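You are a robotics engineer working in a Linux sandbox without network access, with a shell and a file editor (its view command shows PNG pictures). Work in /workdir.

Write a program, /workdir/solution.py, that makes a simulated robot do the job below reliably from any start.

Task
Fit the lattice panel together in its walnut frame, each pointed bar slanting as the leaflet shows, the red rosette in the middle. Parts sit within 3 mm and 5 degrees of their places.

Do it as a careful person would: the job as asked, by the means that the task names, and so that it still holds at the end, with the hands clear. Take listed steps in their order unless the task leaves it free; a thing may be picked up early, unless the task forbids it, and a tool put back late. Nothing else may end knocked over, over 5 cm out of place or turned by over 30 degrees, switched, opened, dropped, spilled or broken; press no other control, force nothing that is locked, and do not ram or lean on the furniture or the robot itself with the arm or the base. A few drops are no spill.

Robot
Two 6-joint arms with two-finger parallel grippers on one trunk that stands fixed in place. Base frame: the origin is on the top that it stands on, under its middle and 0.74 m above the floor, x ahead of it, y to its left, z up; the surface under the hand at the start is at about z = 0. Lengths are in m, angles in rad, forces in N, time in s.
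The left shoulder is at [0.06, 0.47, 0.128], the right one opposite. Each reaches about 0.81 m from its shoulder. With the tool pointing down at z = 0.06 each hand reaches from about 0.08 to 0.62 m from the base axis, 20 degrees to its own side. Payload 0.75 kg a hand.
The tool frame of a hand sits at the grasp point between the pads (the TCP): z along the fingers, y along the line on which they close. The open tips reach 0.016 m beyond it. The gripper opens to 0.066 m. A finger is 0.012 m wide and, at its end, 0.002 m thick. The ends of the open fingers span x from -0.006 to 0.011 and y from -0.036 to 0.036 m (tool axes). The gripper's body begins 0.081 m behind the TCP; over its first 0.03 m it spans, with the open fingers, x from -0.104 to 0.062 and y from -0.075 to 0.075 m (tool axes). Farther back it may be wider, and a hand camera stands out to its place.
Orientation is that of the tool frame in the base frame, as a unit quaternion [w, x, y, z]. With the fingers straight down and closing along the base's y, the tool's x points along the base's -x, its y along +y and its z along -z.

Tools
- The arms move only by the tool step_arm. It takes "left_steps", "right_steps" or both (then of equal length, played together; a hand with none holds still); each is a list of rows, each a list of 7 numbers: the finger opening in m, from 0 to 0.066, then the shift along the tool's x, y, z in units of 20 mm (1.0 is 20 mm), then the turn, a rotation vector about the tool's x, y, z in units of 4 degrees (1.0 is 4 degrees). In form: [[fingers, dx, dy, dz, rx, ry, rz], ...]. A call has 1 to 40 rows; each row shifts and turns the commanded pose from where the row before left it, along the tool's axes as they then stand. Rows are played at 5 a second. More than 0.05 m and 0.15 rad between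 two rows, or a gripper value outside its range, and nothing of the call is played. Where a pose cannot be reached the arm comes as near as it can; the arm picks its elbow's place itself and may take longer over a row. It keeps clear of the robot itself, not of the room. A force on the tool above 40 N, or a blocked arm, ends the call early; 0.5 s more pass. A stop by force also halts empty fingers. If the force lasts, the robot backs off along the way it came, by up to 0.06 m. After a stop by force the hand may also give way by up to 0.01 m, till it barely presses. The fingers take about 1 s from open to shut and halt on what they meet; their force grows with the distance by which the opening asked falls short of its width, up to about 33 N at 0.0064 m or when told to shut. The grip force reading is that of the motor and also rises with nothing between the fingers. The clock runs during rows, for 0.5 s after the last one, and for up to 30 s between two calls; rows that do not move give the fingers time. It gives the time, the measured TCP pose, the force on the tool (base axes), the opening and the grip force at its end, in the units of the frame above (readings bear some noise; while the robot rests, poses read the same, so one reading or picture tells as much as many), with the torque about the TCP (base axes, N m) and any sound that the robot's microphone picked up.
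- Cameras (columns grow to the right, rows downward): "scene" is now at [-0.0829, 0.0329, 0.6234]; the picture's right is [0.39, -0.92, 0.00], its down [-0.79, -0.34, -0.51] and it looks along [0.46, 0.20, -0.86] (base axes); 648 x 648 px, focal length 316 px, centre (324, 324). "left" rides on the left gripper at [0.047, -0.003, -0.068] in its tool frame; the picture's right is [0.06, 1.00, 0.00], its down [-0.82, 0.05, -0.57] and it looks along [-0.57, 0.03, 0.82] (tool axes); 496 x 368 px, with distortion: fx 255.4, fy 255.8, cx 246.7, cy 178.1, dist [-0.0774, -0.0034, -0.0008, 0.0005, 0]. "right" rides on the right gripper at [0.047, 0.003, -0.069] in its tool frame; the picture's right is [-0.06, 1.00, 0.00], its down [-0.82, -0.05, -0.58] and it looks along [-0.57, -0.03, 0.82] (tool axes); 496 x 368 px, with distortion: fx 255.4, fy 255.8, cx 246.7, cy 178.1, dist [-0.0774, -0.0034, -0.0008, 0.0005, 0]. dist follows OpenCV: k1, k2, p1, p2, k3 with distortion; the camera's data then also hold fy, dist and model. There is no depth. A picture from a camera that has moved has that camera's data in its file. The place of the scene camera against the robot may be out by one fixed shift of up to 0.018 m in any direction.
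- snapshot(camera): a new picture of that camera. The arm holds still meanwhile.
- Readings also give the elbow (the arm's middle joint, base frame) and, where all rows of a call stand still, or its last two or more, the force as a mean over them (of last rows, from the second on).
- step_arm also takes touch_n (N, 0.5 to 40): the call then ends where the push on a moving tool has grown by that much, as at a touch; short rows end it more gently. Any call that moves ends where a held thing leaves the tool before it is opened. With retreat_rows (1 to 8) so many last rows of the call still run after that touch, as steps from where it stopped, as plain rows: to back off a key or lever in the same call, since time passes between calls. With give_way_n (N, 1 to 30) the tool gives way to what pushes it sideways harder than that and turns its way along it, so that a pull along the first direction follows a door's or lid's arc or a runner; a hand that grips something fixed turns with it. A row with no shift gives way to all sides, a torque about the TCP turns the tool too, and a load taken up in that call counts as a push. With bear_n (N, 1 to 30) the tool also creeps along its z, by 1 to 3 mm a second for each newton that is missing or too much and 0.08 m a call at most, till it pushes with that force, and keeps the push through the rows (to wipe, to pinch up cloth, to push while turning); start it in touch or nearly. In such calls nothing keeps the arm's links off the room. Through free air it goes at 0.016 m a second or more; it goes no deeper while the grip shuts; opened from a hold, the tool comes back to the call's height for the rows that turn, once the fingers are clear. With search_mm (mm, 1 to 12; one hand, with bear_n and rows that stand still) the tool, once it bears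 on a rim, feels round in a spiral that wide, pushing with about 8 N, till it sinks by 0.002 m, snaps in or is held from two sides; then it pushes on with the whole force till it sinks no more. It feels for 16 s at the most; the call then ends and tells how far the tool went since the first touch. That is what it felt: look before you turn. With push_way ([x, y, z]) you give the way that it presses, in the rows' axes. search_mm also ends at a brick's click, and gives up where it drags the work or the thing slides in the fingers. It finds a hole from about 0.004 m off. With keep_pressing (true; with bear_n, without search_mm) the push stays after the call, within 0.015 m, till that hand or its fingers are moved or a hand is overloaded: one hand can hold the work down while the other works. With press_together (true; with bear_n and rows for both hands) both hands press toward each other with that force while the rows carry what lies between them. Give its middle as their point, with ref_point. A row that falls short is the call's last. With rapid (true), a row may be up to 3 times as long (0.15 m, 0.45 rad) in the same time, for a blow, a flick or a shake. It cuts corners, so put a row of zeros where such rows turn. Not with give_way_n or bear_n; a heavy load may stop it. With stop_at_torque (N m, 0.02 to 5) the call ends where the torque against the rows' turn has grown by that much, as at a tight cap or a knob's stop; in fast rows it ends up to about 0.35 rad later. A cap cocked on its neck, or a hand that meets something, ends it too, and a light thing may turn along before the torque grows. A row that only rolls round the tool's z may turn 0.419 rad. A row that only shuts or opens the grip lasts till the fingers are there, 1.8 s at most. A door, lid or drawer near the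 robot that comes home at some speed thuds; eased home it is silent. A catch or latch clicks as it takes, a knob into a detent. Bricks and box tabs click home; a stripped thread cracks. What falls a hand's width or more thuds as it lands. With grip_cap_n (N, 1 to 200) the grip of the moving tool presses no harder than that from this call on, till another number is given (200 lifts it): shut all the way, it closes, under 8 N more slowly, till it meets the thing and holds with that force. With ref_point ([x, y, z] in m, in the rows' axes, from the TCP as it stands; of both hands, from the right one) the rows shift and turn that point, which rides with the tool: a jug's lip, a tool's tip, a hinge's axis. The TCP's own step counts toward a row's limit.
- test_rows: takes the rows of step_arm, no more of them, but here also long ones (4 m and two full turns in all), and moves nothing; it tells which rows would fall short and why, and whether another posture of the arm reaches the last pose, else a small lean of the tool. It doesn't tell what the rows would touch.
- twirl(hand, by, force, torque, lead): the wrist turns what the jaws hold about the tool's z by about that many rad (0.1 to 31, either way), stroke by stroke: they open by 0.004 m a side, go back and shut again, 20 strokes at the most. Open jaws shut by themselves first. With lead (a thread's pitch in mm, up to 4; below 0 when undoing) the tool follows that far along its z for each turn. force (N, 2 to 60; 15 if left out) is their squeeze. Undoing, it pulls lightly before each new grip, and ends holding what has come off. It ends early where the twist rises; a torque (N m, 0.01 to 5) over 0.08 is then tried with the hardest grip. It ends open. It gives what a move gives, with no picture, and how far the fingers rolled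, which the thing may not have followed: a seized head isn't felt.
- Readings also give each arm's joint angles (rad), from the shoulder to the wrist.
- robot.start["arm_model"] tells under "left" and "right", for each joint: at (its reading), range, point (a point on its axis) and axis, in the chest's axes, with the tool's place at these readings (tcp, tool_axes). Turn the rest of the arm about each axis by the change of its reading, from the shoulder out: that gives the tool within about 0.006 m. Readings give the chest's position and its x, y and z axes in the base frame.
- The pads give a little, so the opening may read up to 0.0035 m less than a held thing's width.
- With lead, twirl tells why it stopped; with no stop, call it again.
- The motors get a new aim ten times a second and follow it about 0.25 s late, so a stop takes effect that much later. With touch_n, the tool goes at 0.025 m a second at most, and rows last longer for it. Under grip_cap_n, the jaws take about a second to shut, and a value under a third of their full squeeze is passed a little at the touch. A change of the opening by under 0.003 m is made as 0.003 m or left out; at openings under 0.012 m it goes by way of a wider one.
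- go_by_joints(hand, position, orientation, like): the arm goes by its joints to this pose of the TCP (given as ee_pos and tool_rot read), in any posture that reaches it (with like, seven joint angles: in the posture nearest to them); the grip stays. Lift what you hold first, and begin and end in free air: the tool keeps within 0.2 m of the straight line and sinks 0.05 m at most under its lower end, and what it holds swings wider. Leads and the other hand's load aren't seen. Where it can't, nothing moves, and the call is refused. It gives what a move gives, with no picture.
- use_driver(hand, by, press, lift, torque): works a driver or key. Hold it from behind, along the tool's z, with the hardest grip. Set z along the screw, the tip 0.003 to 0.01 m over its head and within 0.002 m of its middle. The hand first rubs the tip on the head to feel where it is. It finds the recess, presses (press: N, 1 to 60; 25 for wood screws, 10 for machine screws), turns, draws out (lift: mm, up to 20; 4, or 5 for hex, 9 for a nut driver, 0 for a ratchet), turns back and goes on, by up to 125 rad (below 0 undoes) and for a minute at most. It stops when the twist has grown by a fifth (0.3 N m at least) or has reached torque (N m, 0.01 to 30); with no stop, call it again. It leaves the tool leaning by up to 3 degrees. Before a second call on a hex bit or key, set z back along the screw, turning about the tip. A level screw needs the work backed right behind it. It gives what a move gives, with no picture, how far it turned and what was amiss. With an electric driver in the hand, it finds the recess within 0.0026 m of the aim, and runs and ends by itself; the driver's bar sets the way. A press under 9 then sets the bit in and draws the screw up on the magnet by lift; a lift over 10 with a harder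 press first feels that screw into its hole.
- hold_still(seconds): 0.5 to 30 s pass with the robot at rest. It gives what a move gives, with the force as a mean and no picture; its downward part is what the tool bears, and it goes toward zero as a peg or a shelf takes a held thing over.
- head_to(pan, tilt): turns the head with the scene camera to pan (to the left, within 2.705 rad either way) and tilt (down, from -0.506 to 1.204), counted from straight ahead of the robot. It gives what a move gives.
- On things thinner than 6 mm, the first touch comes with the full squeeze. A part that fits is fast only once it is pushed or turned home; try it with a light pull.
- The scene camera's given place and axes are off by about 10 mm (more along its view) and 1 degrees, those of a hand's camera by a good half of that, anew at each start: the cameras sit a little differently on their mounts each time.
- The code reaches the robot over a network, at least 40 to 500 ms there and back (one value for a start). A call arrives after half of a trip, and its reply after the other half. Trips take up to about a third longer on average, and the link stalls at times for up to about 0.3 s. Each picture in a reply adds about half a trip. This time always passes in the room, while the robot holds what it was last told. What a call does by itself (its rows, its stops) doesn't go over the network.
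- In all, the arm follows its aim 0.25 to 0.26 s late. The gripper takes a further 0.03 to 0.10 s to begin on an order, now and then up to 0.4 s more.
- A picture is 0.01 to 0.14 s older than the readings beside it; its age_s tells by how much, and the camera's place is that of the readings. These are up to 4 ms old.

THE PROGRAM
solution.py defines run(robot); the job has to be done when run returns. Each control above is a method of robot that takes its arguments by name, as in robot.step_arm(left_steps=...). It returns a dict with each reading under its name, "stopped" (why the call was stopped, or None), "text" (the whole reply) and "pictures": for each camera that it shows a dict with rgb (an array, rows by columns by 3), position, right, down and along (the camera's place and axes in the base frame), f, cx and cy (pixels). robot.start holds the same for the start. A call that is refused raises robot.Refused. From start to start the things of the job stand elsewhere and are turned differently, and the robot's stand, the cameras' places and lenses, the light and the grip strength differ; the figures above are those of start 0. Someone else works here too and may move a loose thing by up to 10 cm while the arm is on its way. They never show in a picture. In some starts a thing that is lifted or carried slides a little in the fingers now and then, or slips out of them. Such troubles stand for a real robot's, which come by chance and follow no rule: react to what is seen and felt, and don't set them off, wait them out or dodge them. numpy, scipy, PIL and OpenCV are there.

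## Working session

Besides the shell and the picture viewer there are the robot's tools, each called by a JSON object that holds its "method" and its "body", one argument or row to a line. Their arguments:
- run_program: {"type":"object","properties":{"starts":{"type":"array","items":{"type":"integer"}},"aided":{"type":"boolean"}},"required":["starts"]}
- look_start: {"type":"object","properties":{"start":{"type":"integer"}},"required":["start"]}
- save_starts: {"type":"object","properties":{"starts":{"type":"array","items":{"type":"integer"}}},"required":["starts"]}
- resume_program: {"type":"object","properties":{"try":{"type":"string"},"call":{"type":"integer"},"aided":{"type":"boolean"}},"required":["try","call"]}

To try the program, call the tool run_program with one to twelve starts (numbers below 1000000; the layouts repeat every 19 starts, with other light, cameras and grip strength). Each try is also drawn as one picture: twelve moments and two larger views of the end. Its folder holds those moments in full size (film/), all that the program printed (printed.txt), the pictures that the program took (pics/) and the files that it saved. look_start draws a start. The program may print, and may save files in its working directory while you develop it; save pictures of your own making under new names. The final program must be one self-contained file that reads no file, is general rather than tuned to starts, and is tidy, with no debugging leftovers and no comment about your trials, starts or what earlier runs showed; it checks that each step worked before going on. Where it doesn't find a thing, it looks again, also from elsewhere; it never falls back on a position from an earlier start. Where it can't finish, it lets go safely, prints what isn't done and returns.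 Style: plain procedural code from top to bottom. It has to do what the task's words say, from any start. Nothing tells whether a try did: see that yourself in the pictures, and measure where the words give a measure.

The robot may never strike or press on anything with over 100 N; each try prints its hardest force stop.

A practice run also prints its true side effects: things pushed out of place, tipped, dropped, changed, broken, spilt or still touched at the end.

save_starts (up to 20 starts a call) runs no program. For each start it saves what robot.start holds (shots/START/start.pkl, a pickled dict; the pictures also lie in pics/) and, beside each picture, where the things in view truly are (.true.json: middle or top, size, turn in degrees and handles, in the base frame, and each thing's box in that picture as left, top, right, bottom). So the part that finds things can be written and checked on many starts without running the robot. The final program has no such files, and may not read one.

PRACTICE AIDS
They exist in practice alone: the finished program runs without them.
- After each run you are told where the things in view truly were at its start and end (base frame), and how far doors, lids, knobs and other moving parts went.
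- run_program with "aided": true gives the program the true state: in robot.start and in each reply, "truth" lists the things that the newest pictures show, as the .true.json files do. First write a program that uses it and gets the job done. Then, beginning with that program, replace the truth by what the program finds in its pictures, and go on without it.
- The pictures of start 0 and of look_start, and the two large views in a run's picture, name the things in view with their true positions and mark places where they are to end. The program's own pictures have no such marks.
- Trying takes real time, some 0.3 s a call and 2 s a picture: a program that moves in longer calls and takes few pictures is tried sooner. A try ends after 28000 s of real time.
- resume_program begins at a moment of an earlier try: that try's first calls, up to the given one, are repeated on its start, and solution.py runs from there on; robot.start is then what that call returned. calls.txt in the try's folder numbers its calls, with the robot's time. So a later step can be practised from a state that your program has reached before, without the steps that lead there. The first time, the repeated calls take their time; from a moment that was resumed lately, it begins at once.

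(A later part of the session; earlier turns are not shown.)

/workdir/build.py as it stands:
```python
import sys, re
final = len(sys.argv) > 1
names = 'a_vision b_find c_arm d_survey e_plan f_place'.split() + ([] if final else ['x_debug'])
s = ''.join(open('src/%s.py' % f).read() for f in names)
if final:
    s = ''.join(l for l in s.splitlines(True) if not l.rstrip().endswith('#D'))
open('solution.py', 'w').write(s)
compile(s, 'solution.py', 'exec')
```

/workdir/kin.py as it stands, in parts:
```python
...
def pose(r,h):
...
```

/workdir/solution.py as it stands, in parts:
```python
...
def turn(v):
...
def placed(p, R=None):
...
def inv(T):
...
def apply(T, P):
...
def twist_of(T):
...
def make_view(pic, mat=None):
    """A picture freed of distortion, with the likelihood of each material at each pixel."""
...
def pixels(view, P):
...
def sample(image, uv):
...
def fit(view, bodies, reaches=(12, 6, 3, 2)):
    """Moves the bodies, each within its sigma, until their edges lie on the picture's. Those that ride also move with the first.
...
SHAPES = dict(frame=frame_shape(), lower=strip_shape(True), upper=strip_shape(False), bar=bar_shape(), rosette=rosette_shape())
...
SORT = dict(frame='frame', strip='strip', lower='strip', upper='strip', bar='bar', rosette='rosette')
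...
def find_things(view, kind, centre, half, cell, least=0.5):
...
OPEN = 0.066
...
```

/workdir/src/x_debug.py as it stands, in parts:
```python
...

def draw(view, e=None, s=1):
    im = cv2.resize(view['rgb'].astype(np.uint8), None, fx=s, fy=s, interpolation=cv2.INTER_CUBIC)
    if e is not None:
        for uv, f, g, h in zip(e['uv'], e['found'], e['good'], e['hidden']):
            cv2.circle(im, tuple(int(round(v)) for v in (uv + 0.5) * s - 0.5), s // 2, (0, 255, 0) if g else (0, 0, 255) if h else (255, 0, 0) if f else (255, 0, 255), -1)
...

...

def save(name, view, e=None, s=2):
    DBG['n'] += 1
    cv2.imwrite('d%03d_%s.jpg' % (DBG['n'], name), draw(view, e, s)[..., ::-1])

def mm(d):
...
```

```bash
cd /workdir; cat > src/f_place.py <<'EOF'


# ---------------------------------------------------------------- picking up and setting down

PAD = np.array([0.003, 0, 0.010])
FRESH = np.array([0.0015, 0.0015, 0.001, 0.015, 0.01, 0.012])
STEADY = np.array([0.0004, 0.0002, 0.0002, 0.002, 0.015, 0.002])
SLID = np.array([0.004, 0.0005, 0.004, 0.005, 0.08, 0.005])
WIDTHS = dict(strip=(0.004, 0.0105), bar=(0.004, 0.0105), rosette=(0.047, 0.058))


def backed(T, distance):
    return T @ placed([0, 0, -distance])


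def notch_side(view, T):
    """Above 0 if a strip's notches are on top, below 0 if they are underneath: how much darker it is there than next to them."""
    near = np.sign(apply(inv(T), view['T'][:3, 3])[1])
    xs = np.array([-0.032, 0.032])[:, None] + np.r_[-0.003:0.003:5j, -0.015, -0.012, 0.012, 0.015]
    darker = []
    for y, z in ((-0.002, 0.009), (0.004, -0.005)):
        uv = pixels(view, apply(T, np.stack(np.broadcast_arrays(xs, near * y, z), -1)))
        light = np.log(sample(view['rgb'], uv)[..., 0] + 8)
        in_sight = (sample(1 - view['fingers'][..., None], uv) > 0).all((1, 2))
        darker.append((np.minimum(light[:, 5:7].mean(1), light[:, 7:].mean(1)) - light[:, :5].mean(1))[in_sight].max(initial=0))
    note('notch %.2f %.2f' % tuple(darker), [t['tilt'] for t in truth('maple') if np.linalg.norm(t['centre'][:2] - T[:2, 3]) < 0.02])  #D
    return darker[0] - darker[1]


def locate(job, arm, part, half):
    """Looks at a loose part from close by and corrects its pose. False if it isn't there."""
    view = look(job, arm)
    sort, T = SORT[part['kind']], part['T']
    found = [P for _, P in find_things(view, sort, T[:2, 3], half, 0.0015, 0.4) if footprint_distance('frame', job['frame'], P[:3, 3]) > 0]
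    for P in sorted(found, key=lambda P: np.linalg.norm(P[:2, 3] - T[:2, 3]))[:2]:
        bodies = [dict(shape=SHAPES['upper' if part['kind'] == 'strip' else part['kind']], T=P @ placed([along, 0, 0]),
                       sigma=np.array([0.008, 0.004, 0.0003, 0, 0, 0 if sort == 'rosette' else 0.06]))
                  for along in ((0, 0.006, -0.006) if sort == 'strip' else (0,))]
        for body in bodies:
            body['e'] = fit(view, [body], (12, 6, 3, 2, 2))  #D
            fit(view, [body], (12, 6, 3, 2, 2))  #F
        body = max(bodies, key=lambda b: b['support'])
        note('locate', part['kind'], mm(gap(T, body['T'])), 'support %.2f met %.0f' % (body['support'], body['met']))  #D
        save('locate', view, body['e'])  #D
        if body['support'] > 0.6 and body['met'] > 8:
            part['T'] = body['T']
            side = notch_side(view, part['T']) if part['kind'] == 'strip' else 0
            if abs(side) > 0.25:
                part['kind'] = 'lower' if side > 0 else 'upper'
            return True
    save('notfound', view)  #D
    return False


def hold_on(job, move):
    """The tool's pose for gripping the move's part where it now lies; None if it is out of reach."""
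    cost, ways = picking(job, move['arm'], move['part'])
    T, roll = ways[move['pitch']]
    return T @ grasp(SORT[move['part']['kind']], PITCHES[move['pitch']], roll) if np.isfinite(cost[move['pitch']]) else None


def held_body(arm, held, sigma):
    return dict(shape=SHAPES[arm['kind']], T=tool(arm) @ held, held=True, pivot=apply(inv(held), PAD),
                sigma=sigma * [1, 1, 1, 1, 1, arm['kind'] != 'rosette'])


def see_held(arm, view, sigma, others=()):
    """Fits the held part to the view, also where it has slid or swung in the fingers, and takes note. False if it isn't seen."""
    best = held_body(arm, arm['held'], sigma)
    e = fit(view, [best, *others], (5, 3, 2) if sigma is STEADY else (16, 8, 4, 2, 2))
    first = best['support']  #D
    needed = best['support'] + 0.1
    for down, swing_by in ((0, 0), (0.005, 0), (0, 0.12), (0, -0.12), (0.01, 0), (0, 0.3), (0, -0.3), (0, 0.55), (0, -0.55), (0, 0.85), (0, -0.85)):
        if best['support'] > (0.75 if down or swing_by else 0.9):
            break
        body = held_body(arm, placed(PAD + [0, 0, down], turn([0, swing_by, 0])) @ placed(-PAD) @ arm['held'], SLID)
        e2 = fit(view, [body, *others], (20, 10, 5, 3, 2))
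        if body['support'] > max(best['support'], needed) and body['met'] > 8:
            best = body
            e = e2  #D
    DBG['held'] = e, 'slid %s %.2f %.2f %.0f' % (mm(twist_of(inv(tool(arm) @ arm['held']) @ best['T'])), first, best['support'], best['met'])  #D
    if best['support'] < 0.45:
        return False
    arm['held'] = inv(tool(arm)) @ best['T']
    arm['load'] = apply(arm['held'], SHAPES[arm['kind']]['points'][::25])
    return True


def holding(arm):
    low, high = WIDTHS[SORT[arm['kind']]]
    return arm['opening'] == 0 and low < arm['width'] < high


def let_go(job, arm):
    grip(job, arm, min(arm['width'] + (0.008 if arm['kind'] == 'rosette' else 0.013), OPEN), 2)
    arm['load'] = NOTHING
    glide(job, arm, [backed(tool(arm), 0.015)], touching=True, pace=0.005)
    glide(job, arm, [raised(tool(arm), 0.035)], OPEN)


def approach(job, move):
    """Brings the open hand over the move's part, by sight. The pose for gripping it, or None."""
    arm, part = move['arm'], move['part']
    over = backed(hold_on(job, move), 0.06)
    if part['kind'] == 'strip':
        sides = np.array([over @ placed([0, y * (-1) ** part['misses'], 0]) for y in (0.05, -0.05, 0.03, -0.03, 0)])
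        over = sides[(strain(job, arm, sides) + [0, 1, 2, 3, 9]).argmin()]
    if not travel(job, arm, over, OPEN):
        return None
    if not locate(job, arm, part, 0.04):
        job['parts'] = [p for p in job['parts'] if p is not part]
        return None
    if part['kind'] != move['place']['kind']:
        part['misses'] -= part['kind'] != 'strip'
        return None
    opening = HOLDS[SORT[part['kind']]][2]
    T = hold_on(job, move)
    for _ in range(4):
        if T is None:
            break
        over = backed(T, 0.03)
        far = np.linalg.norm(gap(tool(arm), over)[3:]) > 0.3
        if not (travel(job, arm, over, opening) if far else glide(job, arm, [over], opening)) or not locate(job, arm, part, 0.012):
            break
        T = hold_on(job, move)
        if T is not None and np.linalg.norm(gap(tool(arm), backed(T, 0.03)) * [1, 1, 1, 0.1, 0.1, 0.1]) < 0.006:
            return T
    return None


def fetch(job, move):
    """Finds the move's part, grips and lifts it. False if the hand is empty afterwards."""
    arm, part = move['arm'], move['part']
    part['misses'] = part.get('misses', 0) + 1
    T = approach(job, move)
    if T is None:
        return False
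    if not glide(job, arm, [backed(T, 0.02), T], pace=0.007) or not settle(job, arm, T, 0.002, 2):
        glide(job, arm, [backed(T, 0.04)], touching=True)
        return False
    note('at grasp', mm(gap(tool(arm), T)), DBG['reply'][arm['hand'] + '_wrist_force'])  #D
    T = tool(arm)
    grip(job, arm, 0.0)
    arm.update(kind=part['kind'], held=inv(grasp(SORT[part['kind']], PITCHES[move['pitch']])))
    note('width %.1f' % (arm['width'] * 1e3))  #D
    if not holding(arm):
        let_go(job, arm)
        return False
    glide(job, arm, [raised(T, 0.03)], pace=0.008)
    view = look(job, arm)
    if holding(arm) and see_held(arm, view, FRESH):
        note('held', DBG['held'][1], 'width %.1f' % (arm['width'] * 1e3))  #D
        save('held', view, DBG['held'][0])  #D
        job['parts'] = [p for p in job['parts'] if p is not part]
        return True
    note('NOT HELD', arm['width'], DBG.get('held', 'xx')[1])  #D
    save('notheld', view)  #D
    if holding(arm):
        glide(job, arm, [T], touching=True, pace=0.008)
        let_go(job, arm)
    return False


def set_down(job, arm, spot):
    """Stands the held part on the table at this pose. False if it didn't get there."""
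    if spot is None or not travel(job, arm, raised(spot @ inv(arm['held']), 0.03)) or not holding(arm):
        return False
    see_held(arm, look(job, arm), STEADY)
    T = spot @ inv(arm['held'])
    if not glide(job, arm, [raised(T, 0.005)], pace=0.008):
        return False
    glide(job, arm, [raised(T, -0.0015)], touching=True, pace=0.002)
    job['parts'].append(dict(kind=arm['kind'], T=level(tool(arm) @ arm['held'], spot[2, 3])))
    let_go(job, arm)
    return True


# ---------------------------------------------------------------- fitting

SEATED = np.array([0.0004, 0.0004, 0.0002, 0.01, 0.002, 0.004])
# per sort: how far the leading foot is drawn back for entering
BACK = dict(strip=0.002, bar=0.003, rosette=0.003)


def panel(job, T):
    """The frame at T and the parts in it, as bodies to be fitted."""
    return [dict(shape=SHAPES['frame'], T=T, sigma=np.array([0.004, 0.004, 0.002, 0.006, 0.006, 0.02]))] + [
        dict(shape=SHAPES[p['kind']], T=T @ p['T'], sigma=SEATED, rides=True, place=p) for p in job['places'] if p['done']]


def fixed(bodies):
    return [dict(shape=b['shape'], T=b['T']) for b in bodies]


def see_panel(job, view, others=()):
    """Fits the frame and the parts in it to the view, from its last pose or from anywhere near it. The bodies, or None."""
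    best = None
    for attempt in range(3):
        near = level(job['seen'], job['seen'][2, 3])
        if attempt == 2:
            for _, T in find_things(view, 'frame', near[:2, 3], 0.11, 0.003, 0.2)[:1]:
                near = T @ quarter_turn(T, near)
        bodies = panel(job, near)
        e = fit(view, bodies + fixed(others), (24, 16, 10, 6, 3, 2) if attempt else (12, 6, 3, 2))
        if best is None or bodies[0]['support'] > best[0]['support']:
            best = bodies
            DBG['panel'] = e  #D
        if best[0]['support'] > 0.75:
            break
    if best[0]['support'] < 0.6 or best[0]['met'] < 20:
        note('NO PANEL %.2f %.0f' % (best[0]['support'], best[0]['met']))  #D
        save('nopanel', view, DBG['panel'])  #D
        return None
    job['seen'] = best[0]['T']
    if np.linalg.norm(job['seen'][:2, 3] - job['frame'][:2, 3]) > 0.015:
        note('FRAME MOVED', mm(gap(job['frame'], job['seen'])))  #D
        job['home'] = job['seen'][:2, 3]
    job['frame'] = level(job['seen'])
    return best


def feet(job, arm, seat):
    """How far the leading and the trailing foot of the held part lie from where they belong, in the seat's axes."""
    length, half = FEET[SORT[arm['kind']]]
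    points = np.array([[length, 0, -half], [-length, 0, -half]])
    return apply(inv(job['seen'] @ seat) @ tool(arm) @ arm['held'], points) - points


def watch(job, arm, seat):
    """Looks at the held part and the panel. Gives how far the part's feet are off, or None if either isn't seen."""
    if not holding(arm):
        return None
    view = look(job, arm)
    was = job['seen']  #D
    bodies = see_panel(job, view, [held_body(arm, arm['held'], STEADY)])
    if not see_held(arm, view, STEADY, fixed(bodies or [])) or bodies is None:
        note('NOT SEEN', DBG['held'][1])  #D
        save('lost', view, DBG['held'][0])  #D
        return None
    off = feet(job, arm, seat)
    save('watch', view, DBG['panel'], DBG['held'][0])  #D
    note('   feet', off[0] * 1e3, off[1] * 1e3, DBG['held'][1], 'frame', mm(twist_of(inv(was) @ job['seen']))[[0, 1, 2, 5]], '%.2f %.0f' % (bodies[0]['support'], bodies[0]['met']), 'n', DBG['n'], true_feet(job, arm, seat))  #D
    return off


def pose_for(job, arm, seat, *lean):
    return job['seen'] @ seat @ leaning(SORT[arm['kind']], *lean) @ inv(arm['held'])


def feel(job, arm, seat, leans, pace=0.002, touching=True):
    """Takes the held part through these poses against its seat and looks where its feet got to."""
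    moved = glide(job, arm, [pose_for(job, arm, seat, *lean) for lean in leans], touching=touching, pace=pace)
    return watch(job, arm, seat) if moved else None


def sweep(n, cycles):
    """Shares of a way, each with a swing to and fro that dies down at the end."""
    t = np.arange(1, n + 1) / n
    return zip(t, np.sin(2 * np.pi * cycles * t) * np.minimum(1, 3 * (1 - t)))


def lead_in(job, arm, seat):
    """Lowers the tilted part until its leading foot is in. Where its feet then are, or None."""
    sort = SORT[arm['kind']]
    back, tilt = BACK[sort], HOLDS[sort][3]
    note('  hover')  #D
    for _ in range(4):
        off = feel(job, arm, seat, [(back, 0, -0.005, tilt, 0)], 0.008, False)
        if off is None:
            return None
        if (np.abs(off[0] - [-back, 0, 0.023]) < [0.0015, 0.0015, 0.003]).all():
            break
    note('  lead')  #D
    if sort == 'strip':
        off = feel(job, arm, seat, [(back, 0, 0.002, tilt, 0)] + [(back, 0.0017 * w, 0.003 + 0.0045 * t, tilt + 0.03 * t, 0) for t, w in sweep(24, 2)])
    else:
        off = feel(job, arm, seat, [(back, 0, 0.008, tilt, 0)])
    if off is not None and off[0, 2] > 0.0128:
        note('  lead again')  #D
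        off = feel(job, arm, seat, [(back + 0.001, 0.002 * w, 0.007 + 0.002 * t, tilt + 0.03, 0) for t, w in sweep(16, 1.5)])
    return off if off is not None and off[0, 2] < 0.0135 else None


def trail_in(job, arm, seat, off, width):
    """Pushes the leading foot home and lowers the trailing one, which feels from side to side. Where the feet then are, or None."""
    length = 2 * FEET[SORT[arm['kind']]][0]
    sink = np.clip(0.018 - off[0, 2], 0.006, 0.008)
    poised = np.arcsin((sink + 0.003) / length)
    note('  home')  #D
    for _ in range(2):
        off = feel(job, arm, seat, [(sink * poised - 0.0014, 0, sink, poised, 0)], 0.0015)
        if off is None or off[0, 2] > 0.0145:
            return None
        if off[0, 0] > -0.0004 - sink * poised:
            break
    note('  trail')  #D
    back, side = min(-off[0, 0], sink * poised), np.clip(off[0, 1], -0.0005, 0.0005)
    return feel(job, arm, seat, [(back - (0.0006 + sink * poised) * t, side, sink + (0.009 - sink) * t, poised * (1 - t), width * w / length)
                                 for t, w in sweep(24, 2)])


def enter(job, arm, seat):
    """One go at putting the held part in, its leading foot first. True if both feet are in."""
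    off = lead_in(job, arm, seat)
    for width in (0.0017, 0.0025, 0.0032):
        if off is None or off[0, 2] > 0.0145:
            return False
        off = trail_in(job, arm, seat, off, width)
        if off is not None and off[:, 2].max() < 0.0128:
            return True
    return False


def bring_back(job, arm, seat):
    """The frame creeps as parts are pushed home; draws it back by the part that is now in it."""
    drift = job['frame'][:2, 3] - job['home']
    if np.linalg.norm(drift) > 0.006:
        note('  back', drift * 1e3)  #D
        shift = placed([*(-drift * min(1, 0.01 / np.linalg.norm(drift))), 0])
        glide(job, arm, [shift @ tool(arm)], touching=True, pace=0.002)
        job['seen'] = shift @ job['seen']
        watch(job, arm, seat)


def insert(job, arm, place):
    """Fits the held part into its place and lets go of it. False if it didn't go in."""
    sort = SORT[arm['kind']]
    job['seen'] = job['frame']
    for attempt in range(6):
        cost, seats = entering(job, arm, place, inv(arm['held'])[None])
        seat = seats[cost.argmin()]
        above = pose_for(job, arm, seat, BACK[sort], 0, -0.022, HOLDS[sort][3], 0)
        far = np.linalg.norm(gap(tool(arm), above) * [1, 1, 0, 0.06, 0.06, 0.06]) > 0.02
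        if not np.isfinite(cost.min()) or (far and not travel(job, arm, above)) or watch(job, arm, seat) is None:
            return False
        if np.abs(feet(job, arm, seat)[:, :2]).max() < 0.015 and enter(job, arm, seat):
            break
        note('  RETRY')  #D
        glide(job, arm, [raised(tool(arm), max(0.04 - feet(job, arm, seat)[:, 2].min(), 0))], touching=True, pace=0.005)
    else:
        return False
    note('  down')  #D
    middle = np.clip(feet(job, arm, seat).mean(0), -0.0005, 0.0005)
    off = feel(job, arm, seat, [(-middle[0], middle[1], 0.0135, 0, 0)])
    if off is not None:
        bring_back(job, arm, seat)
    if holding(arm):
        middle = np.clip(feet(job, arm, seat).mean(0), -0.0005, 0.0005)
        glide(job, arm, [pose_for(job, arm, seat, -middle[0], middle[1], 0.015 if sort == 'rosette' else 0.017, 0, 0)], touching=True, pace=0.002)
    note('  release', feet(job, arm, seat)[:, 2] * 1e3)  #D
    let_go(job, arm)
    place['done'] = True
    view = look(job, arm)
    bodies = see_panel(job, view)
    save('after', view, DBG['panel'])  #D
    note('  after', bodies and ' '.join('%.2f/%.0f' % (b['support'], b['met']) for b in bodies), 'drift', (job['frame'][:2, 3] - job['home']) * 1e3)  #D
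    return True


def assemble(job):
    job['home'] = job['frame'][:2, 3]
    for kind in ('lower', 'upper', 'rosette', 'bar'):
        surveys = 0
        for _ in range(40):
            places = [p for p in job['places'] if p['kind'] == kind and not p['done']]
            if not places:
                break
            move = next_move(job, places)
            if move is None:
                surveys += 1
                if surveys > 3:
                    return
                survey(job, 0.55 - 0.05 * surveys)
                continue
            arm = move['arm']
            if not fetch(job, move) or (move['direct'] and insert(job, arm, move['place'])):
                continue
            if holding(arm):
                note('SET DOWN', move['direct'])  #D
                set_down(job, arm, handing_on(job, dict(kind=kind), [move['place']], arm, inv(arm['held'])[None])[1][0])
            if arm['opening'] == 0:
                note('LOST', arm['width'])  #D
                save('lost', look(job, arm))  #D
                if holding(arm):
                    return
                arm['load'] = NOTHING
                survey(job)
        else:
            return


def run(robot):
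    robot = Spy(robot)  #D
    job = begin(robot)
    DBG['job'] = job  #D
    if job['ready']:
        guard(assemble, job)  #D
        assemble(job)  #F
    note('done', [int(p['done']) for p in job['places']])  #D
    for arm in job['arms'].values():
        park(job, arm)
    dump(job)  #D
EOF
python3 - <<'EOF'
import re
s=open('src/x_debug.py').read()
s=s.replace('''def draw(view, e=None, s=1):
    im = cv2.resize(view['rgb'].astype(np.uint8), None, fx=s, fy=s, interpolation=cv2.INTER_CUBIC)
    if e is not None:
        for uv''','''def draw(view, *es, s=2):
    im = cv2.resize(view['rgb'].astype(np.uint8), None, fx=s, fy=s, interpolation=cv2.INTER_CUBIC)
    for e in [e for e in es if e is not None]:
        for uv''')
s=s.replace('''def save(name, view, e=None, s=2):
    DBG['n'] += 1
    cv2.imwrite('d%03d_%s.jpg' % (DBG['n'], name), draw(view, e, s)[..., ::-1])''','''def save(name, view, *es):
    DBG['n'] += 1
    cv2.imwrite('d%03d_%s.jpg' % (DBG['n'], name), draw(view, *es)[..., ::-1], [cv2.IMWRITE_JPEG_QUALITY, 80])


def guard(f, job):
    import traceback
    try:
        f(job)
    except Exception:
        print('CRASH', traceback.format_exc())''')
open('src/x_debug.py','w').write(s)
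open('build.py','w').write('''import sys, re
final = len(sys.argv) > 1 and sys.argv[1] == 'final'
names = 'a_vision b_find c_arm d_survey e_plan f_place'.split() + ([] if final else ['x_debug'])
s = ''.join(open('src/%s.py' % f).read() for f in names)
drop = '#D' if final else '#F'
s = ''.join(l.replace('  #F', '') for l in s.splitlines(True) if not l.rstrip().endswith(drop))
open(sys.argv[2] if len(sys.argv) > 2 else 'solution.py', 'w').write(s)
compile(s, 'solution.py', 'exec')
''')
EOF
python3 build.py dbg dev.py
cat > t24.py <<'EOF'
"""in-hand chain with the program's own functions, optionally with injected slides"""
import pickle,sys,os,time
exec(open('dev.py').read())
name=sys.argv[1]; lo,hi=int(sys.argv[2]),int(sys.argv[3]); inject=len(sys.argv)>4
D=pickle.load(open('data/%s.pkl'%name,'rb'))
save=lambda *a:None
rng=np.random.default_rng(0)
held=None
for i,d in enumerate(D):
    if not lo<=i<hi or d['caller'] not in('fetch','watch'): continue
    arm=d['arm']; v=make_view(d['pic'],arm['mat']); v['T']=d['T']; mask_fingers(v,d['tool'],arm['width'])
    job=dict(places=d['places'],seen=d['seen'],frame=d['frame'],home=d['frame'][:2,3])
    look=lambda job,arm:v
    DBG['truth']=d['truth']; DBG['n']=i
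    t0=time.time()
    if d['caller']=='fetch':
        ok=see_held(arm,v,FRESH); held=arm['held']; print(i,'FETCH',arm['kind'],ok,DBG['held'][1])
    elif held is not None:
        arm['held']=held
        if not inject: watch(job,arm,d['seat']); held=arm['held']; continue
        note0=note; note=lambda *a:None
        watch(job,arm,d['seat']); held=arm['held']; f0=feet(job,arm,d['seat'])
        s=rng.uniform(-1,1,3)*[0.003,0.006,0.15]*(rng.random(3)<0.5); s[1]=abs(s[1])
        arm['held']=inv(placed(PAD+[s[0],0,s[1]],turn([0,s[2],0]))@placed(-PAD))@held
        f1=feet(job,arm,d['seat'])
        r=watch(job,arm,d['seat']); note=note0
        print(i,arm['kind'],'slide',s*[1e3,1e3,57.3],'before',np.abs(f1-f0).max(0)*1e3,'after',None if r is None else np.abs(r-f0).max(0)*1e3,DBG['held'][1],'%.1fs'%(time.time()-t0))
EOF
(python3 t24.py 013_start0 0 130 > t24a.out &  python3 t24.py 013_start5 0 200 > t24b.out; wait); cut -c1-200 t24b.out
```

```text
16 FETCH lower True slid [ 1.  -0.  -1.1 -0.2  0.1 -0.3] 0.95 0.95 57
   0    feet [-4.4 -0.3 39.2] [-4.1 -0.3 50.5] slid [-0.   0.  -0.   0.  -0.1 -0. ] 0.99 0.99 58 frame [-0.1  0.4  0.4 -0.1] 0.97 96 n 17 true [-3.1  0.1 44.7] tilt 3
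   0    feet [-3.1  0.5 21.8] [-2.7  1.2 33.1] slid [ 0.  0.  0.  0. -0. -0.] 0.98 0.98 58 frame [ 0.2 -0.3  0.   0. ] 0.97 78 n 18 true [-2.2  1.3 27.7] tilt 3
   0    feet [-1.1  0.   9. ] [-0.4  0.4 25.9] slid [-0.   0.1 -0.   0.  -0.  -0.1] 0.98 0.98 53 frame [-0.1 -0.4 -0.4 -0. ] 0.94 65 n 19 true [-0.1  0.6 17.7] tilt 5
   0    feet [-0.   0.   9.1] [ 0.3  0.9 21.3] slid [-0.   0.   0.1  0.   0.  -0. ] 0.96 0.96 52 frame [-0.1  1.1  0.3  0.1] 0.94 73 n 20 true [ 0.9  0.8 14.7] tilt 3
   0    feet [ 0.2 -0.5  7.7] [0.3 0.6 8. ] slid [-0.1 -0.1  0.   0.  -0.   0.1] 0.98 0.98 52 frame [0.3 1.8 0.1 0.4] 0.97 72 n 21 true [ 0.1 -0.4  7.7] tilt 1
   0    feet [ 0.3 -0.1  0.3] [ 0.4 -0.   2.1] slid [ 0.2 -0.   0.   0.  -0.   0. ] 0.99 0.99 51 frame [-0.   0.1  0.  -0.1] 0.95 58 n 22 true [ 0.1 -0.4  0.7] tilt 1
28 FETCH lower True slid [-0.4 -0.   1.  -0.2  0.6 -0.3] 0.94 0.94 56
   0    feet [-0.3 -0.3 40. ] [ 0.  -1.4 50.2] slid [-0.   0.1  0.1  0.   0.1 -0.1] 0.99 0.99 58 frame [ 0.1 -0.4  0.1 -0. ] 0.96 94 n 29 true [ 0.1 -0.6 44.7] tilt 3
   0    feet [-4.2  0.  21.5] [-3.8  0.7 34.1] slid [ 0.  0. -0.  0. -0. -0.] 0.99 0.99 59 frame [ 0.1 -0.2  0.1  0. ] 0.91 72 n 30 true [-3.  -0.1 27.7] tilt 3
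   0    feet [-2.  -0.4 19.1] [-1.7  0.2 31. ] slid [ 0.1  0.   0.   0.  -0.  -0. ] 0.96 0.96 56 frame [-0.1  0.   0.1  0. ] 0.92 74 n 31 true [-1.1  0.2 24.7] tilt 3
   0    feet [-1.6 -0.4 21.8] [-1.2 -1.1 34.9] slid [-0.   0.   0.1  0.   0.  -0. ] 0.99 0.99 58 frame [ 0.2 -0.1 -0.2  0.1] 0.93 78 n 32 true [-0.9 -0.8 28.7] tilt 4
   0    feet [-3.8 -0.4 11.1] [-3.  -0.9 29.2] slid [ 0.1  0.  -0.   0.  -0.1 -0. ] 0.98 0.98 56 frame [ 0.  -0.1  0.1 -0.1] 0.92 70 n 33 true [-3.  -0.1 19.7] tilt 5
   0    feet [ 0.2 -0.8 12.4] [ 0.4 -0.9 23. ] slid [-0.1  0.   0.1  0.   0.1  0. ] 0.99 0.99 55 frame [ 0.4  0.2 -0.   0.1] 0.91 69 n 34 true [ 0.1 -0.6 17.7] tilt 3
   0    feet [ 0.3 -0.8 12.3] [ 0.3 -1.4 14.4] slid [-0.   0.1 -0.1  0.  -0.1 -0.1] 0.99 0.99 54 frame [ 0.4  0.6  0.3 -0.2] 0.95 67 n 35 true [ 0.1 -0.6 13.7] tilt 2
   0    feet [ 0.3 -1.2 38.2] [ 0.3 -2.3 39. ] slid [ 0.  0.  0.  0. -0. -0.] 0.99 0.99 58 frame [ 0.  -0.  -0.4 -0. ] 0.95 93 n 36 true [ 0.2 -1.6 38.7] tilt 2
   0    feet [-3.5 -0.5 23.9] [-3.1 -1.2 36.5] slid [ 0.1  0.   0.1  0.   0.  -0. ] 0.99 0.99 60 frame [-0.1  0.  -0.   0.1] 0.95 78 n 37 true [-2.9 -1.1 29.7] tilt 4
   0    feet [-1.7 -0.4 21.4] [-1.3 -0.4 34.1] slid [ 0. -0. -0.  0. -0.  0.] 0.99 0.99 58 frame [-0.2 -0.  -0.1 -0. ] 0.95 79 n 38 true [-1.1  0.2 27.7] tilt 4
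   0    feet [-2.9 -0.7 10. ] [-2.1 -0.4 27.5] slid [ 0.   0.   0.1  0.   0.1 -0. ] 0.96 0.96 55 frame [ 0.3 -0.3  0.   0. ] 0.90 66 n 39 true [-1.9 -0.9 18.7] tilt 5
   0    feet [ 0.1 -0.8 10.2] [ 0.4 -0.6 21. ] slid [-0.1 -0.  -0.   0.  -0.   0. ] 0.99 0.99 55 frame [ 0.4  0.7  0.1 -0. ] 0.91 66 n 40 true [ 0.9  0.5 15.7] tilt 3
   0    feet [ 0.  -0.8  8.7] [ 0.1 -0.6 13.8] slid [-0.2  0.2  1.3 -0.   1.  -0.1] 0.97 0.97 50 frame [ 1.5  0.5  0.4 -0.4] 0.88 60 n 41 true [0.4 0.6 9.7] tilt 2
   0    feet [ 0.1 -1.2 34. ] [ 0.1 -1.5 33.6] slid [ 0.3  0.  -1.2  0.  -1.  -0. ] 0.98 0.98 57 frame [-0.2  0.9 -0.8 -0.1] 0.95 93 n 42 true [-0.5 -0.6 33.7] tilt 1
   0    feet [-2.2 -1.4 22.3] [-2.  -1.3 32.9] slid [ 0. -0.  0. -0.  0.  0.] 0.99 0.99 59 frame [ 0.1 -0.1  0.4  0.1] 0.92 74 n 43 true [-1.4 -0.8 27.7] tilt 3
   0    feet [-1.8 -0.3 11.1] [-1.2  0.1 25.6] slid [ 0.  -0.1  0.  -0.  -0.   0.1] 0.99 0.99 58 frame [-0.3 -0.1 -0.  -0. ] 0.92 70 n 44 true [-0.6  0.4 17.7] tilt 4
   0    feet [ 0.  -0.8 12. ] [ 0.3 -0.1 22.1] slid [-0.2 -0.1  1.1  0.   0.8  0.1] 0.99 0.99 52 frame [0.4 0.7 0.1 0. ] 0.90 66 n 45 true [ 1.5 -0.3 15.7] tilt 2
   0    feet [ 0.1 -0.8 11.5] [ 0.1 -0.5 10.8] slid [-0.1  0.1  0.2  0.   0.1 -0.1] 0.99 0.99 50 frame [ 0.2  0.5  0.5 -0.2] 0.91 65 n 46 true [ 0.5 -0.4  9.7] tilt 1
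   0    feet [-0.6 -0.1  2.2] [-0.6  0.   4.3] slid [-0.  -0.1  0.5  0.   0.4  0. ] 0.96 0.96 48 frame [ 0.3 -0.  -0.4  0.1] 0.86 53 n 47 true [-0.6  0.4  0.7] tilt 1
51 FETCH upper True slid [-0.4  0.4  0.7  0.   0.4 -0.6] 0.99 0.99 30
   0    feet [ 0.5  1.1 39.8] [ 0.8  0.2 49.4] slid [ 0.1 -0.2  0.1  0.   0.1  0.1] 0.87 0.87 26 frame [ 0.5 -0.5  0.7 -0. ] 0.93 92 n 52 true [ 1.3  0.7 44.7] tilt 178
   0    feet [-1.9  0.1 21.3] [-1.4 -0.1 35.5] slid [ 0.  -0.1 -0.  -0.  -0.   0. ] 0.91 0.91 27 frame [-0.2  0.   0.   0. ] 0.95 79 n 53 true [-0.6  0.4 28.7] tilt 176
   0    feet [-3.7 -0.2  7.9] [-2.6  0.4 28.2] slid [ 0.  0.  0. -0.  0.  0.] 0.93 0.93 25 frame [-0.1  0.   0.2  0.1] 0.92 68 n 54 true [-1.6  0.2 17.7] tilt 174
   0    feet [-0.5  0.2  3.7] [-0.   0.8 17.2] slid [-0.1 -0.   0.1 -0.   0.   0. ] 0.99 0.99 22 frame [ 0.2 -0.   0.1  0.1] 0.91 71 n 55 true [ 0.4  0.6 10.7] tilt 176
   0    feet [ 0.1 -0.  -1. ] [0.1 1.1 2.4] slid [-0.  -0.2  0.   0.  -0.   0.1] 0.94 0.94 18 frame [ 0.6 -0.5  0.6  0.3] 0.95 63 n 56 true [0.4 0.6 0.7] tilt 179
   0    feet [ 0.1 -0.2 -1.1] [0.1 0.7 1.3] slid [-0.  -0.  -0.  -0.  -0.   0.1] 0.95 0.95 19 frame [-0.   0.   0.1 -0. ] 0.96 58 n 57 true [0.4 0.6 0.7] tilt 179
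61 FETCH upper True slid [-0.8  0.5  0.9 -0.   0.6 -0.7] 0.97 0.97 29
   0    feet [ 2.6  1.2 37.7] [ 2.7 -0.5 43.5] slid [ 0.1 -0.4 -1.2  0.  -1.   0.2] 0.79 0.79 22 frame [ 0.7 -0.1  1.   0. ] 0.89 75 n 62 true [ 3.6  0.1 36.7] tilt 178
   0    feet [-4.   1.6 19.4] [-3.2  2.1 37.4] slid [-0.1 -0.1 -0.8  0.  -0.7  0.1] 0.85 0.85 23 frame [-0.1 -0.4  0.4  0. ] 0.94 62 n 63 true [-2.8  2.1 25.7] tilt 177
   0    feet [-2.5 -0.5 20.6] [-1.5 -1.3 40.3] slid [ 0. -0.  0.  0.  0.  0.] 0.80 0.80 24 frame [-0.   0.  -0.7  0. ] 0.92 65 n 64 true [-1.3 -0.7 27.7] tilt 177
   0    feet [-1.3 -0.6 12. ] [ 0.2 -0.4 35.5] slid [-0.  -0.1  0.2  0.   0.2  0.1] 0.78 0.78 21 frame [ 0.3 -0.3  0.3 -0.1] 0.90 58 n 65 true [ 0.6 -0.4 20.7] tilt 176
   0    feet [-0.3 -1.  31.6] [ 1.2  0.4 55.6] slid [ 0.  -0.  -0.6  0.  -0.4  0. ] 0.84 0.84 24 frame [ 0.3  0.4 -0.2  0.1] 0.91 74 n 66 true [ 1.6 -0.2 40.7] tilt 175
   0    feet [-0.6  0.4 15.7] [ 0.6  0.6 37.1] slid [ 0.   0.   0.7 -0.   0.6 -0. ] 0.78 0.78 21 frame [ 0.1 -0.   0.2 -0. ] 0.93 62 n 67 true [ 1.6 -0.2 23.7] tilt 176
   0    feet [-3.9 -0.5 19.3] [-2.4 -0.3 43.5] slid [-0.   0.  -0.2  0.  -0.1  0. ] 0.86 0.86 25 frame [0.  0.2 0.2 0. ] 0.91 62 n 68 true [-1.3 -0.7 28.7] tilt 175
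   0    feet [-3.  -2.5 13.7] [-1.2 -1.3 40.1] slid [ 0.   0.   0.7  0.   0.6 -0. ] 0.80 0.80 23 frame [ 0.   0.1 -0.   0. ] 0.93 61 n 69 true [-1.2 -1.7 23.7] tilt 175
   0    feet [-3.5 -3.3 38.7] [-1.8 -1.8 63.8] slid [-0.   0.  -0.8 -0.  -0.7 -0. ] 0.84 0.84 24 frame [-0.2 -0.1 -0.2  0.2] 0.91 79 n 70 true [-1.  -2.7 48.7] tilt 175
   0    feet [-1.3 -0.8 21.6] [-0.1 -1.1 43.5] slid [0.1 0.  0.6 0.  0.5 0. ] 0.82 0.82 22 frame [ 0.4  0.2 -0.2 -0.1] 0.94 62 n 71 true [ 0.8 -1.4 28.7] tilt 177
   0    feet [-3.9 -2.  12.8] [-2.  -1.8 39.9] slid [ 0.   0.   0.5  0.   0.4 -0. ] 0.82 0.82 23 frame [-0.1  0.2  0.4 -0. ] 0.92 61 n 72 true [-1.2 -1.7 22.7] tilt 175
   0    feet [-4.5 -1.2 36.4] [-2.7 -0.9 62.1] slid [-0.1  0.  -0.8 -0.  -0.7 -0. ] 0.88 0.88 24 frame [-0.1 -0.1 -0.5  0.2] 0.91 77 n 73 true [-2.3 -0.9 45.7] tilt 175
   0    feet [-1.  -1.3 25.4] [-0.  -1.5 44.8] slid [ 0.   0.  -0.1  0.  -0.1 -0. ] 0.85 0.85 25 frame [-0.   0.2  0.3 -0.1] 0.91 66 n 74 true [ 0.8 -1.4 31.7] tilt 177
   0    feet [-4.2  1.2 19.2] [-3.3  0.5 37.3] slid [-0.   0.  -0.7  0.  -0.6 -0. ] 0.83 0.83 24 frame [ 0.1  0.1 -0.2  0.1] 0.95 63 n 75 true [-2.7  1.1 25.7] tilt 177
   0    feet [-3.  -0.4 19.6] [-2.1  0.6 37.6] slid [ 0.  -0.   0.3  0.   0.3 -0. ] 0.83 0.83 25 frame [ 0.1 -0.3 -0.1  0.1] 0.93 63 n 76 true [-1.5  0.3 25.7] tilt 177
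   0    feet [-3.9 -1.2 12.6] [-2.4 -2.2 37.2] slid [-0.  -0.1  0.   0.   0.   0.1] 0.80 0.80 24 frame [ 0.1 -0.  -0.  -0. ] 0.93 60 n 77 true [-1.2 -1.7 22.7] tilt 175
   0    feet [-4.5 -0.5 34.5] [-2.9 -3.3 58.8] slid [-0.  -0.  -0.6  0.  -0.5  0. ] 0.88 0.88 24 frame [-0.1  0.3 -0.6  0.2] 0.91 77 n 78 true [-2.1 -1.9 44.7] tilt 175
   0    feet [-2.  -0.9 18.1] [-1.1 -2.3 37. ] slid [ 0.   0.   0.2  0.   0.2 -0. ] 0.80 0.80 24 frame [-0.   0.2  0.1 -0.1] 0.92 61 n 79 true [-0.2 -1.5 25.7] tilt 177
   0    feet [-4.   0.5 18.3] [-3.2  0.3 36.8] slid [-0.   0.  -0.3  0.  -0.2 -0. ] 0.83 0.83 24 frame [-0.   0.  -0.1  0.1] 0.94 63 n 80 true [-2.5  0.1 25.7] tilt 177
   0    feet [-2.5 -0.7 22.1] [-1.8  0.4 38.4] slid [ 0.   0.  -0.1 -0.  -0.1 -0. ] 0.80 0.80 24 frame [ 0.4 -0.1 -0.   0. ] 0.93 66 n 81 true [-0.4 -0.6 28.7] tilt 177
   0    feet [-4.  -2.8 13.9] [-2.9 -1.7 35.1] slid [-0.   0.   0.1 -0.   0.1 -0. ] 0.84 0.84 25 frame [-0.6 -0.1  0.1 -0. ] 0.93 62 n 82 true [-2.  -2.9 22.7] tilt 176
   0    feet [-5.2 -2.7 37.9] [-4.5 -1.3 54.2] slid [-0.1  0.  -2.1 -0.  -1.7 -0. ] 0.88 0.88 27 frame [ 0.3  0.  -0.5  0.1] 0.89 71 n 83 true [-3.1 -2.1 45.7] tilt 176
   0    feet [-0.4  0.1 27.4] [-0.1 -0.7 37.9] slid [ 0.   0.  -0.1  0.  -0.1 -0. ] 0.88 0.88 27 frame [ 0.1  0.4  0.3 -0. ] 0.93 63 n 84 true [ 0.6 -0.4 32.7] tilt 177
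   0    feet [-2.9  0.9 19.6] [-2.5  1.  32.5] slid [-0.   0.   0.1 -0.   0.  -0. ] 0.89 0.89 27 frame [0.  0.1 0.  0. ] 0.93 62 n 85 true [-1.5  0.3 25.7] tilt 176
   0    feet [-3.2 -0.9 20.7] [-2.8 -0.7 33.7] slid [ 0.  0.  0. -0. -0. -0.] 0.87 0.87 27 frame [0.1 0.1 0.1 0.1] 0.92 66 n 86 true [-1.3 -0.7 27.7] tilt 176
   0    feet [-3.3 -0.4 12.9] [-2.7 -0.5 28.2] slid [ 0.  -0.   0.   0.  -0.   0.1] 0.86 0.86 26 frame [ 0.3 -0.6  0.1 -0.1] 0.92 61 n 87 true [-2.5  0.1 20.7] tilt 176
   0    feet [0.2 0.3 7.4] [ 0.3  0.1 13.9] slid [ 0.1 -0.   0.   0.   0.   0. ] 0.83 0.83 20 frame [ 0.6 -0.5 -0.3 -0.1] 0.87 59 n 88 true [ 0.5  0.6 10.7] tilt 178
   0    feet [0.  0.1 0.5] [0.1 0.3 6.7] slid [ 0.1  0.   0.9 -0.   0.7  0. ] 0.90 0.90 20 frame [ 0.6  0.4  0.4 -0.1] 0.89 63 n 89 true [0.5 0.6 3.7] tilt 178
   0    feet [ 0.3 -0.1 -0.9] [ 0.3 -0.8  2. ] slid [ 0.   0.1  0.  -0.   0.  -0. ] 0.94 0.94 18 frame [ 0.3  1.   0.7 -0.2] 0.89 56 n 90 true [ 0.6 -0.4  0.7] tilt 179
94 FETCH rosette True slid [-0.4 -0.4  0.9 -0.1  0.2  0. ] 0.84 0.84 82
   0    feet [ 1.6 -4.  37.1] [ 2.  -4.2 42.5] slid [ 0.  -0.   0.2  0.  -0.1 -0. ] 0.80 0.80 71 frame [-0.7  0.4  0.6  0. ] 0.95 89 n 95 
   0    feet [-1.3 -2.8 25.1] [-0.7 -3.  31.7] slid [ 0.1  0.   0.  -0.   0.1  0. ] 0.81 0.81 71 frame [ 0.2 -0.4 -0.2 -0.1] 0.96 85 n 96 
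   0    feet [ 0.1 -1.  43.4] [ 0.7 -1.2 49.8] slid [-0.1  0.  -0.  -0.  -0.2 -0. ] 0.83 0.83 75 frame [ 0.2 -0.4 -0.4 -0.1] 0.96 77 n 97 
   0    feet [-0.8 -0.4 20.1] [-0.2 -0.8 26.8] slid [ 0.1 -0.   0.  -0.   0.3  0. ] 0.80 0.80 77 frame [ 0.4  0.1  0.6 -0.1] 0.96 82 n 98 
   0    feet [-2.1  2.1 21.5] [-1.8  2.3 26.5] slid [ 0.1  0.  -0.  -0.   0.6  0. ] 0.82 0.82 77 frame [-0.1 -0.1 -0.2  0. ] 0.99 78 n 99 
   0    feet [ 1.3  3.4 44.6] [ 2.1  4.2 36.7] slid [-0.2 -0.  -0.2  0.  -0.4  0. ] 0.84 0.84 73 frame [0.9 0.5 0.3 0.2] 0.96 132 n 100 
   0    feet [-6.8  0.1 18.9] [-6.2  0.4 25.3] slid [ 0.1  0.   0.1 -0.  -0.1  0. ] 0.82 0.82 79 frame [-0.9 -0.6 -0.4 -0.2] 0.98 75 n 101 
   0    feet [-6.2  1.3 42.2] [-5.7  1.8 48.5] slid [-0.1 -0.  -0.  -0.  -0.3 -0. ] 0.83 0.83 74 frame [-1.1 -0.5 -0.4 -0.1] 0.97 72 n 102 
   0    feet [-2.8 -0.2 25.8] [-2.2 -0.1 32.5] slid [ 0. -0.  0. -0. -0.  0.] 0.80 0.80 71 frame [ 0.6 -0.1  0.1 -0.2] 0.94 77 n 103 
   0    feet [-1.2  1.3 45.3] [-0.7  1.4 52. ] slid [-0.   0.  -0.1 -0.  -0.  -0. ] 0.83 0.83 76 frame [ 0.5 -0.3 -0.2 -0.1] 0.98 76 n 104 
   0    feet [-1.5  0.8 21.8] [-0.9  0.5 28.9] slid [ 0.1 -0.   0.1 -0.   0.5 -0. ] 0.83 0.83 81 frame [ 0.2  0.1  0.3 -0.1] 0.98 81 n 105 
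   0    feet [ 0.2  0.7 22.5] [ 0.5  0.8 27.4] slid [-0.  -0.   0.   0.  -0.1 -0. ] 0.83 0.83 76 frame [-0.1 -0.3  0.1  0. ] 0.94 82 n 106 
   0    feet [-3.8  0.4 20.1] [-3.2  0.2 26.6] slid [ 0.1  0.  -0.  -0.   0.3  0. ] 0.85 0.85 80 frame [-0.2  0.2 -0.1  0. ] 0.98 77 n 107 
   0    feet [-0.8 -0.9 13.1] [-0.3 -0.8 19.3] slid [-0.  -0.  -0.   0.  -0.1 -0. ] 0.80 0.80 72 frame [ 0.2  0.1 -0.   0.1] 0.98 72 n 108 
   0    feet [-0.9 -1.1 16. ] [ 0.  -0.9 24.4] slid [-0.  0.  0. -0.  0.  0.] 0.82 0.82 72 frame [0.1 0.1 0.3 0.2] 0.98 74 n 109 
   0    feet [ 1.2 -2.2 15.6] [ 1.2 -2.2 13.8] slid [-0.1  0.  -0.1  0.  -0.4  0. ] 0.82 0.82 68 frame [0.6 0.8 0.2 0.2] 0.94 77 n 110 true [ 0.5 -2.8 16.7] tilt 4
   0    feet [ 1.7 -1.5 39.3] [ 1.8 -1.2 37.2] slid [-0.1 -0.  -0.   0.  -0.1  0. ] 0.84 0.84 77 frame [-0.4 -0.1 -0.4  0.1] 0.95 113 n 111 true [ 1.1 -2.  39.7] tilt 4
   0    feet [-3.1 -0.  22.6] [-2.5  0.  29.6] slid [ 0.1 -0.   0.1 -0.   0.3  0. ] 0.83 0.83 79 frame [-0.1 -0.3 -0.1 -0.2] 0.97 81 n 112 true [ 0.   0.  27.7] tilt 9
116 FETCH rosette True slid [ 1.2 -0.3  0.5 -0.1  0.8 -0. ] 0.87 0.87 83
   0    feet [-0.8  1.  37.2] [-0.3  0.9 43.2] slid [ 0.  -0.   0.2  0.  -0.6 -0. ] 0.81 0.81 69 frame [-0.1 -0.3  0.8 -0.1] 0.96 87 n 117 true [ 2.   1.1 41.7] tilt 9
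   0    feet [-3.4 -0.9 22.9] [-2.7 -1.  30.1] slid [ 0.2 -0.   0.  -0.   0.6 -0. ] 0.85 0.85 81 frame [ 0.3 -0.4 -0.2 -0.2] 0.98 81 n 118 true [ 0.2 -1.4 27.7] tilt 10
   0    feet [-2.4  1.  43.8] [-1.8  1.2 50.5] slid [-0.1  0.  -0.1 -0.  -0.6  0. ] 0.85 0.85 75 frame [ 0.4 -0.4 -0.4 -0.1] 0.97 76 n 119 true [ 0.6  0.8 48.7] tilt 10
   0    feet [-1.6  0.5 22.6] [-1.   0.2 29.6] slid [ 0.1 -0.   0.1  0.   0.4 -0. ] 0.81 0.81 75 frame [-0.  -0.1  0.3 -0.1] 0.98 82 n 120 true [ 1.4  0.2 27.7] tilt 10
   0    feet [ 0.3  1.5 22.7] [ 0.5  1.4 27. ] slid [-0. -0. -0.  0. -0. -0.] 0.86 0.86 77 frame [ 0.2  0.  -0.1  0. ] 0.98 83 n 121 true [ 2.   1.1 26.7] tilt 6
   0    feet [-4.4 -1.8 21.2] [-3.7 -1.7 28.5] slid [ 0.1  0.   0.  -0.   0.5 -0. ] 0.85 0.85 79 frame [-0.1 -0.2 -0.4  0. ] 0.98 79 n 122 true [-1.1 -1.6 26.7] tilt 10
   0    feet [-4.   1.1 43.7] [-3.3  1.5 50.7] slid [-0.2  0.  -0.1 -0.  -0.8 -0. ] 0.85 0.85 73 frame [-0.3 -0.1 -0.4  0.1] 0.97 80 n 123 true [-0.8  0.6 48.7] tilt 10
   0    feet [-1.1  1.3 24.3] [-0.5  1.  31.2] slid [ 0.1 -0.   0.1  0.   0.3 -0. ] 0.82 0.82 73 frame [ 0.5 -0.1  0.2 -0.2] 0.97 82 n 124 true [ 2.   1.1 29.7] tilt 10
   0    feet [-0.5 -0.5 12.8] [ 0.  -0.9 19.1] slid [-0.   0.  -0.  -0.  -0.3 -0. ] 0.83 0.83 70 frame [-0.  -0.1 -0.1 -0. ] 0.97 71 n 125 true [ 1.6 -1.1 17.7] tilt 9
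   0    feet [-1.2  1.6 12.2] [-0.3  1.7 20.7] slid [ 0.  -0.1  0.   0.   0.2 -0. ] 0.85 0.85 76 frame [-0.1  0.3  0.3  0.2] 0.97 70 n 126 true [ 2.8  0.5 17.7] tilt 12
   0    feet [-0.2  3.  35.2] [ 0.5  2.8 28. ] slid [-0.1  0.1 -0.2  0.  -0.1  0. ] 0.85 0.85 73 frame [-0.1  1.4  0.6  0.2] 0.95 110 n 127 
   0    feet [-4.2  2.2 20.2] [-3.7  1.6 26.7] slid [ 0.2 -0.   0.1  0.   0.5 -0. ] 0.85 0.85 80 frame [-0.4 -0.5 -0.5 -0.2] 0.99 78 n 128 
   0    feet [-4.   3.5 43. ] [-3.5  3.2 49.1] slid [-0.2 -0.   0.  -0.  -0.8 -0. ] 0.85 0.85 75 frame [-0.7 -0.8 -0.5 -0.2] 0.97 76 n 129 
   0    feet [-4.3 -0.3 24.6] [-3.7 -0.4 31.4] slid [ 0. -0. -0. -0. -0. -0.] 0.82 0.82 75 frame [ 0.4 -0.1  0.  -0.1] 0.96 81 n 130 
   0    feet [-2.2  2.3 45.4] [-1.6  2.4 52. ] slid [-0.   0.  -0.1  0.  -0.1  0. ] 0.83 0.83 70 frame [ 0.3  0.  -0.1 -0.1] 0.97 81 n 131 
   0    feet [-1.2  1.1 22.3] [-0.6  0.8 29.3] slid [ 0.2 -0.   0.1  0.   0.5 -0. ] 0.84 0.84 73 frame [ 0.3 -0.2  0.  -0.2] 0.98 82 n 132 
136 FETCH rosette True slid [-0.5 -0.3  1.1 -0.1  0.6  0. ] 0.87 0.87 84
   0    feet [ 0.   1.  36.8] [ 0.6  0.5 43.4] slid [ 0.1 -0.   0.2 -0.  -0.1 -0. ] 0.80 0.80 74 frame [ 0.1 -0.3  0.4 -0.2] 0.94 85 n 137 
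   0    feet [-1.6 -1.7 22.2] [-0.9 -1.5 29.2] slid [ 0.1 -0.  -0.  -0.   0.3  0. ] 0.84 0.84 79 frame [ 0.4 -0.2  0.4 -0.1] 0.98 83 n 138 
   0    feet [-0.6  1.6 22. ] [-0.2  1.6 26.8] slid [ 0. -0.  0.  0. -0.  0.] 0.84 0.84 78 frame [ 0.1 -0.3 -0.2  0. ] 0.95 80 n 139 
   0    feet [-3.7 -0.1 21. ] [-3.2  0.1 27.1] slid [ 0.   0.  -0.   0.   0.4 -0. ] 0.84 0.84 79 frame [ 0.1  0.1 -0.1  0. ] 0.98 79 n 140 
   0    feet [-2.9  0.8 46.4] [-2.5  1.  52.2] slid [-0.2  0.  -0.1 -0.  -0.7 -0. ] 0.83 0.83 75 frame [ 0.  -0.3 -0.5  0.1] 0.98 81 n 141 
   0    feet [-1.8 -0.8 28.7] [-1.6 -1.  32.2] slid [0.1 0.  0.  0.  0.4 0. ] 0.84 0.84 79 frame [ 0.3  0.5  0.3 -0.2] 0.95 91 n 142 
   0    feet [-2.3  1.7 23.5] [-2.1  1.7 27. ] slid [ 0.  -0.   0.   0.   0.1  0. ] 0.84 0.84 75 frame [ 0.5 -0.4  0.  -0.2] 0.98 82 n 143 
   0    feet [-2.8 -1.4 19.4] [-1.7 -1.3 28.3] slid [ 0.  -0.   0.  -0.   0.2  0. ] 0.85 0.85 76 frame [-0.4 -0.5 -0.3 -0.1] 0.96 73 n 144 
   0    feet [-2.  -0.3 39.7] [-1.2 -0.1 48. ] slid [-0.2  0.  -0.  -0.  -0.8 -0. ] 0.83 0.83 75 frame [-0.6 -0.6 -0.4  0. ] 0.97 69 n 145 
   0    feet [-1.5  0.1 25.6] [-0.8  0.1 32.6] slid [ 0.1 -0.   0.  -0.   0.3 -0. ] 0.82 0.82 72 frame [ 0.7 -0.   0.1 -0.2] 0.96 79 n 146 
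   0    feet [-0.7  1.1 45.1] [-0.2  1.2 51.7] slid [-0.1  0.  -0.  -0.  -0.4 -0. ] 0.83 0.83 73 frame [ 0.5  0.1 -0.3 -0.1] 0.97 78 n 147 
   0    feet [-2.9  1.9 20.5] [-2.3  1.7 27.3] slid [ 0.1 -0.   0.1  0.   0.3 -0. ] 0.80 0.80 75 frame [ 0.3 -0.3  0.4 -0.2] 0.98 77 n 148 
   0    feet [-1.3  1.6 21.7] [-0.9  1.6 27.5] slid [ 0.1  0.   0.   0.   0.3 -0. ] 0.83 0.83 77 frame [ 0.1 -0.1 -0.2  0. ] 0.98 78 n 149 
   0    feet [-1.3  2.4 44.1] [-1.   2.6 49.2] slid [-0.1  0.  -0.  -0.  -0.4  0. ] 0.80 0.80 69 frame [ 0.1  0.  -0.3  0.1] 0.96 85 n 150 
   0    feet [-4.1 -0.6 23.5] [-3.5 -0.8 29.9] slid [ 0.1 -0.   0.   0.   0.4 -0. ] 0.84 0.84 78 frame [ 0.4 -0.4  0.2 -0.2] 0.97 81 n 151 
   0    feet [-2.5  0.4 44.2] [-2.   0.4 50.3] slid [-0.1  0.  -0.1 -0.  -0.5 -0. ] 0.82 0.82 75 frame [ 0.1 -0.4  0.  -0.1] 0.97 79 n 152 
   0    feet [-1.1  0.  22.8] [-0.5 -0.2 29.7] slid [ 0.1 -0.   0.   0.   0.1 -0. ] 0.83 0.83 77 frame [ 0.5  0.   0.1 -0.2] 0.97 82 n 153 
   0    feet [-0.8  0.  11.9] [-0.5 -0.2 16.4] slid [ 0.   0.  -0.   0.  -0.1 -0. ] 0.82 0.82 69 frame [ 0.3 -0.   0.1 -0.1] 0.96 73 n 154 true [ 1.7 -1.1 15.7] tilt 6
   0    feet [-1.4 -0.2  8.9] [-0.2 -0.1 18.5] slid [-0.  -0.  -0.   0.   0.3  0. ] 0.82 0.82 71 frame [-0.8 -0.7 -0.1  0. ] 0.99 68 n 155 true [ 3.  -0.8 14.7] tilt 14
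```

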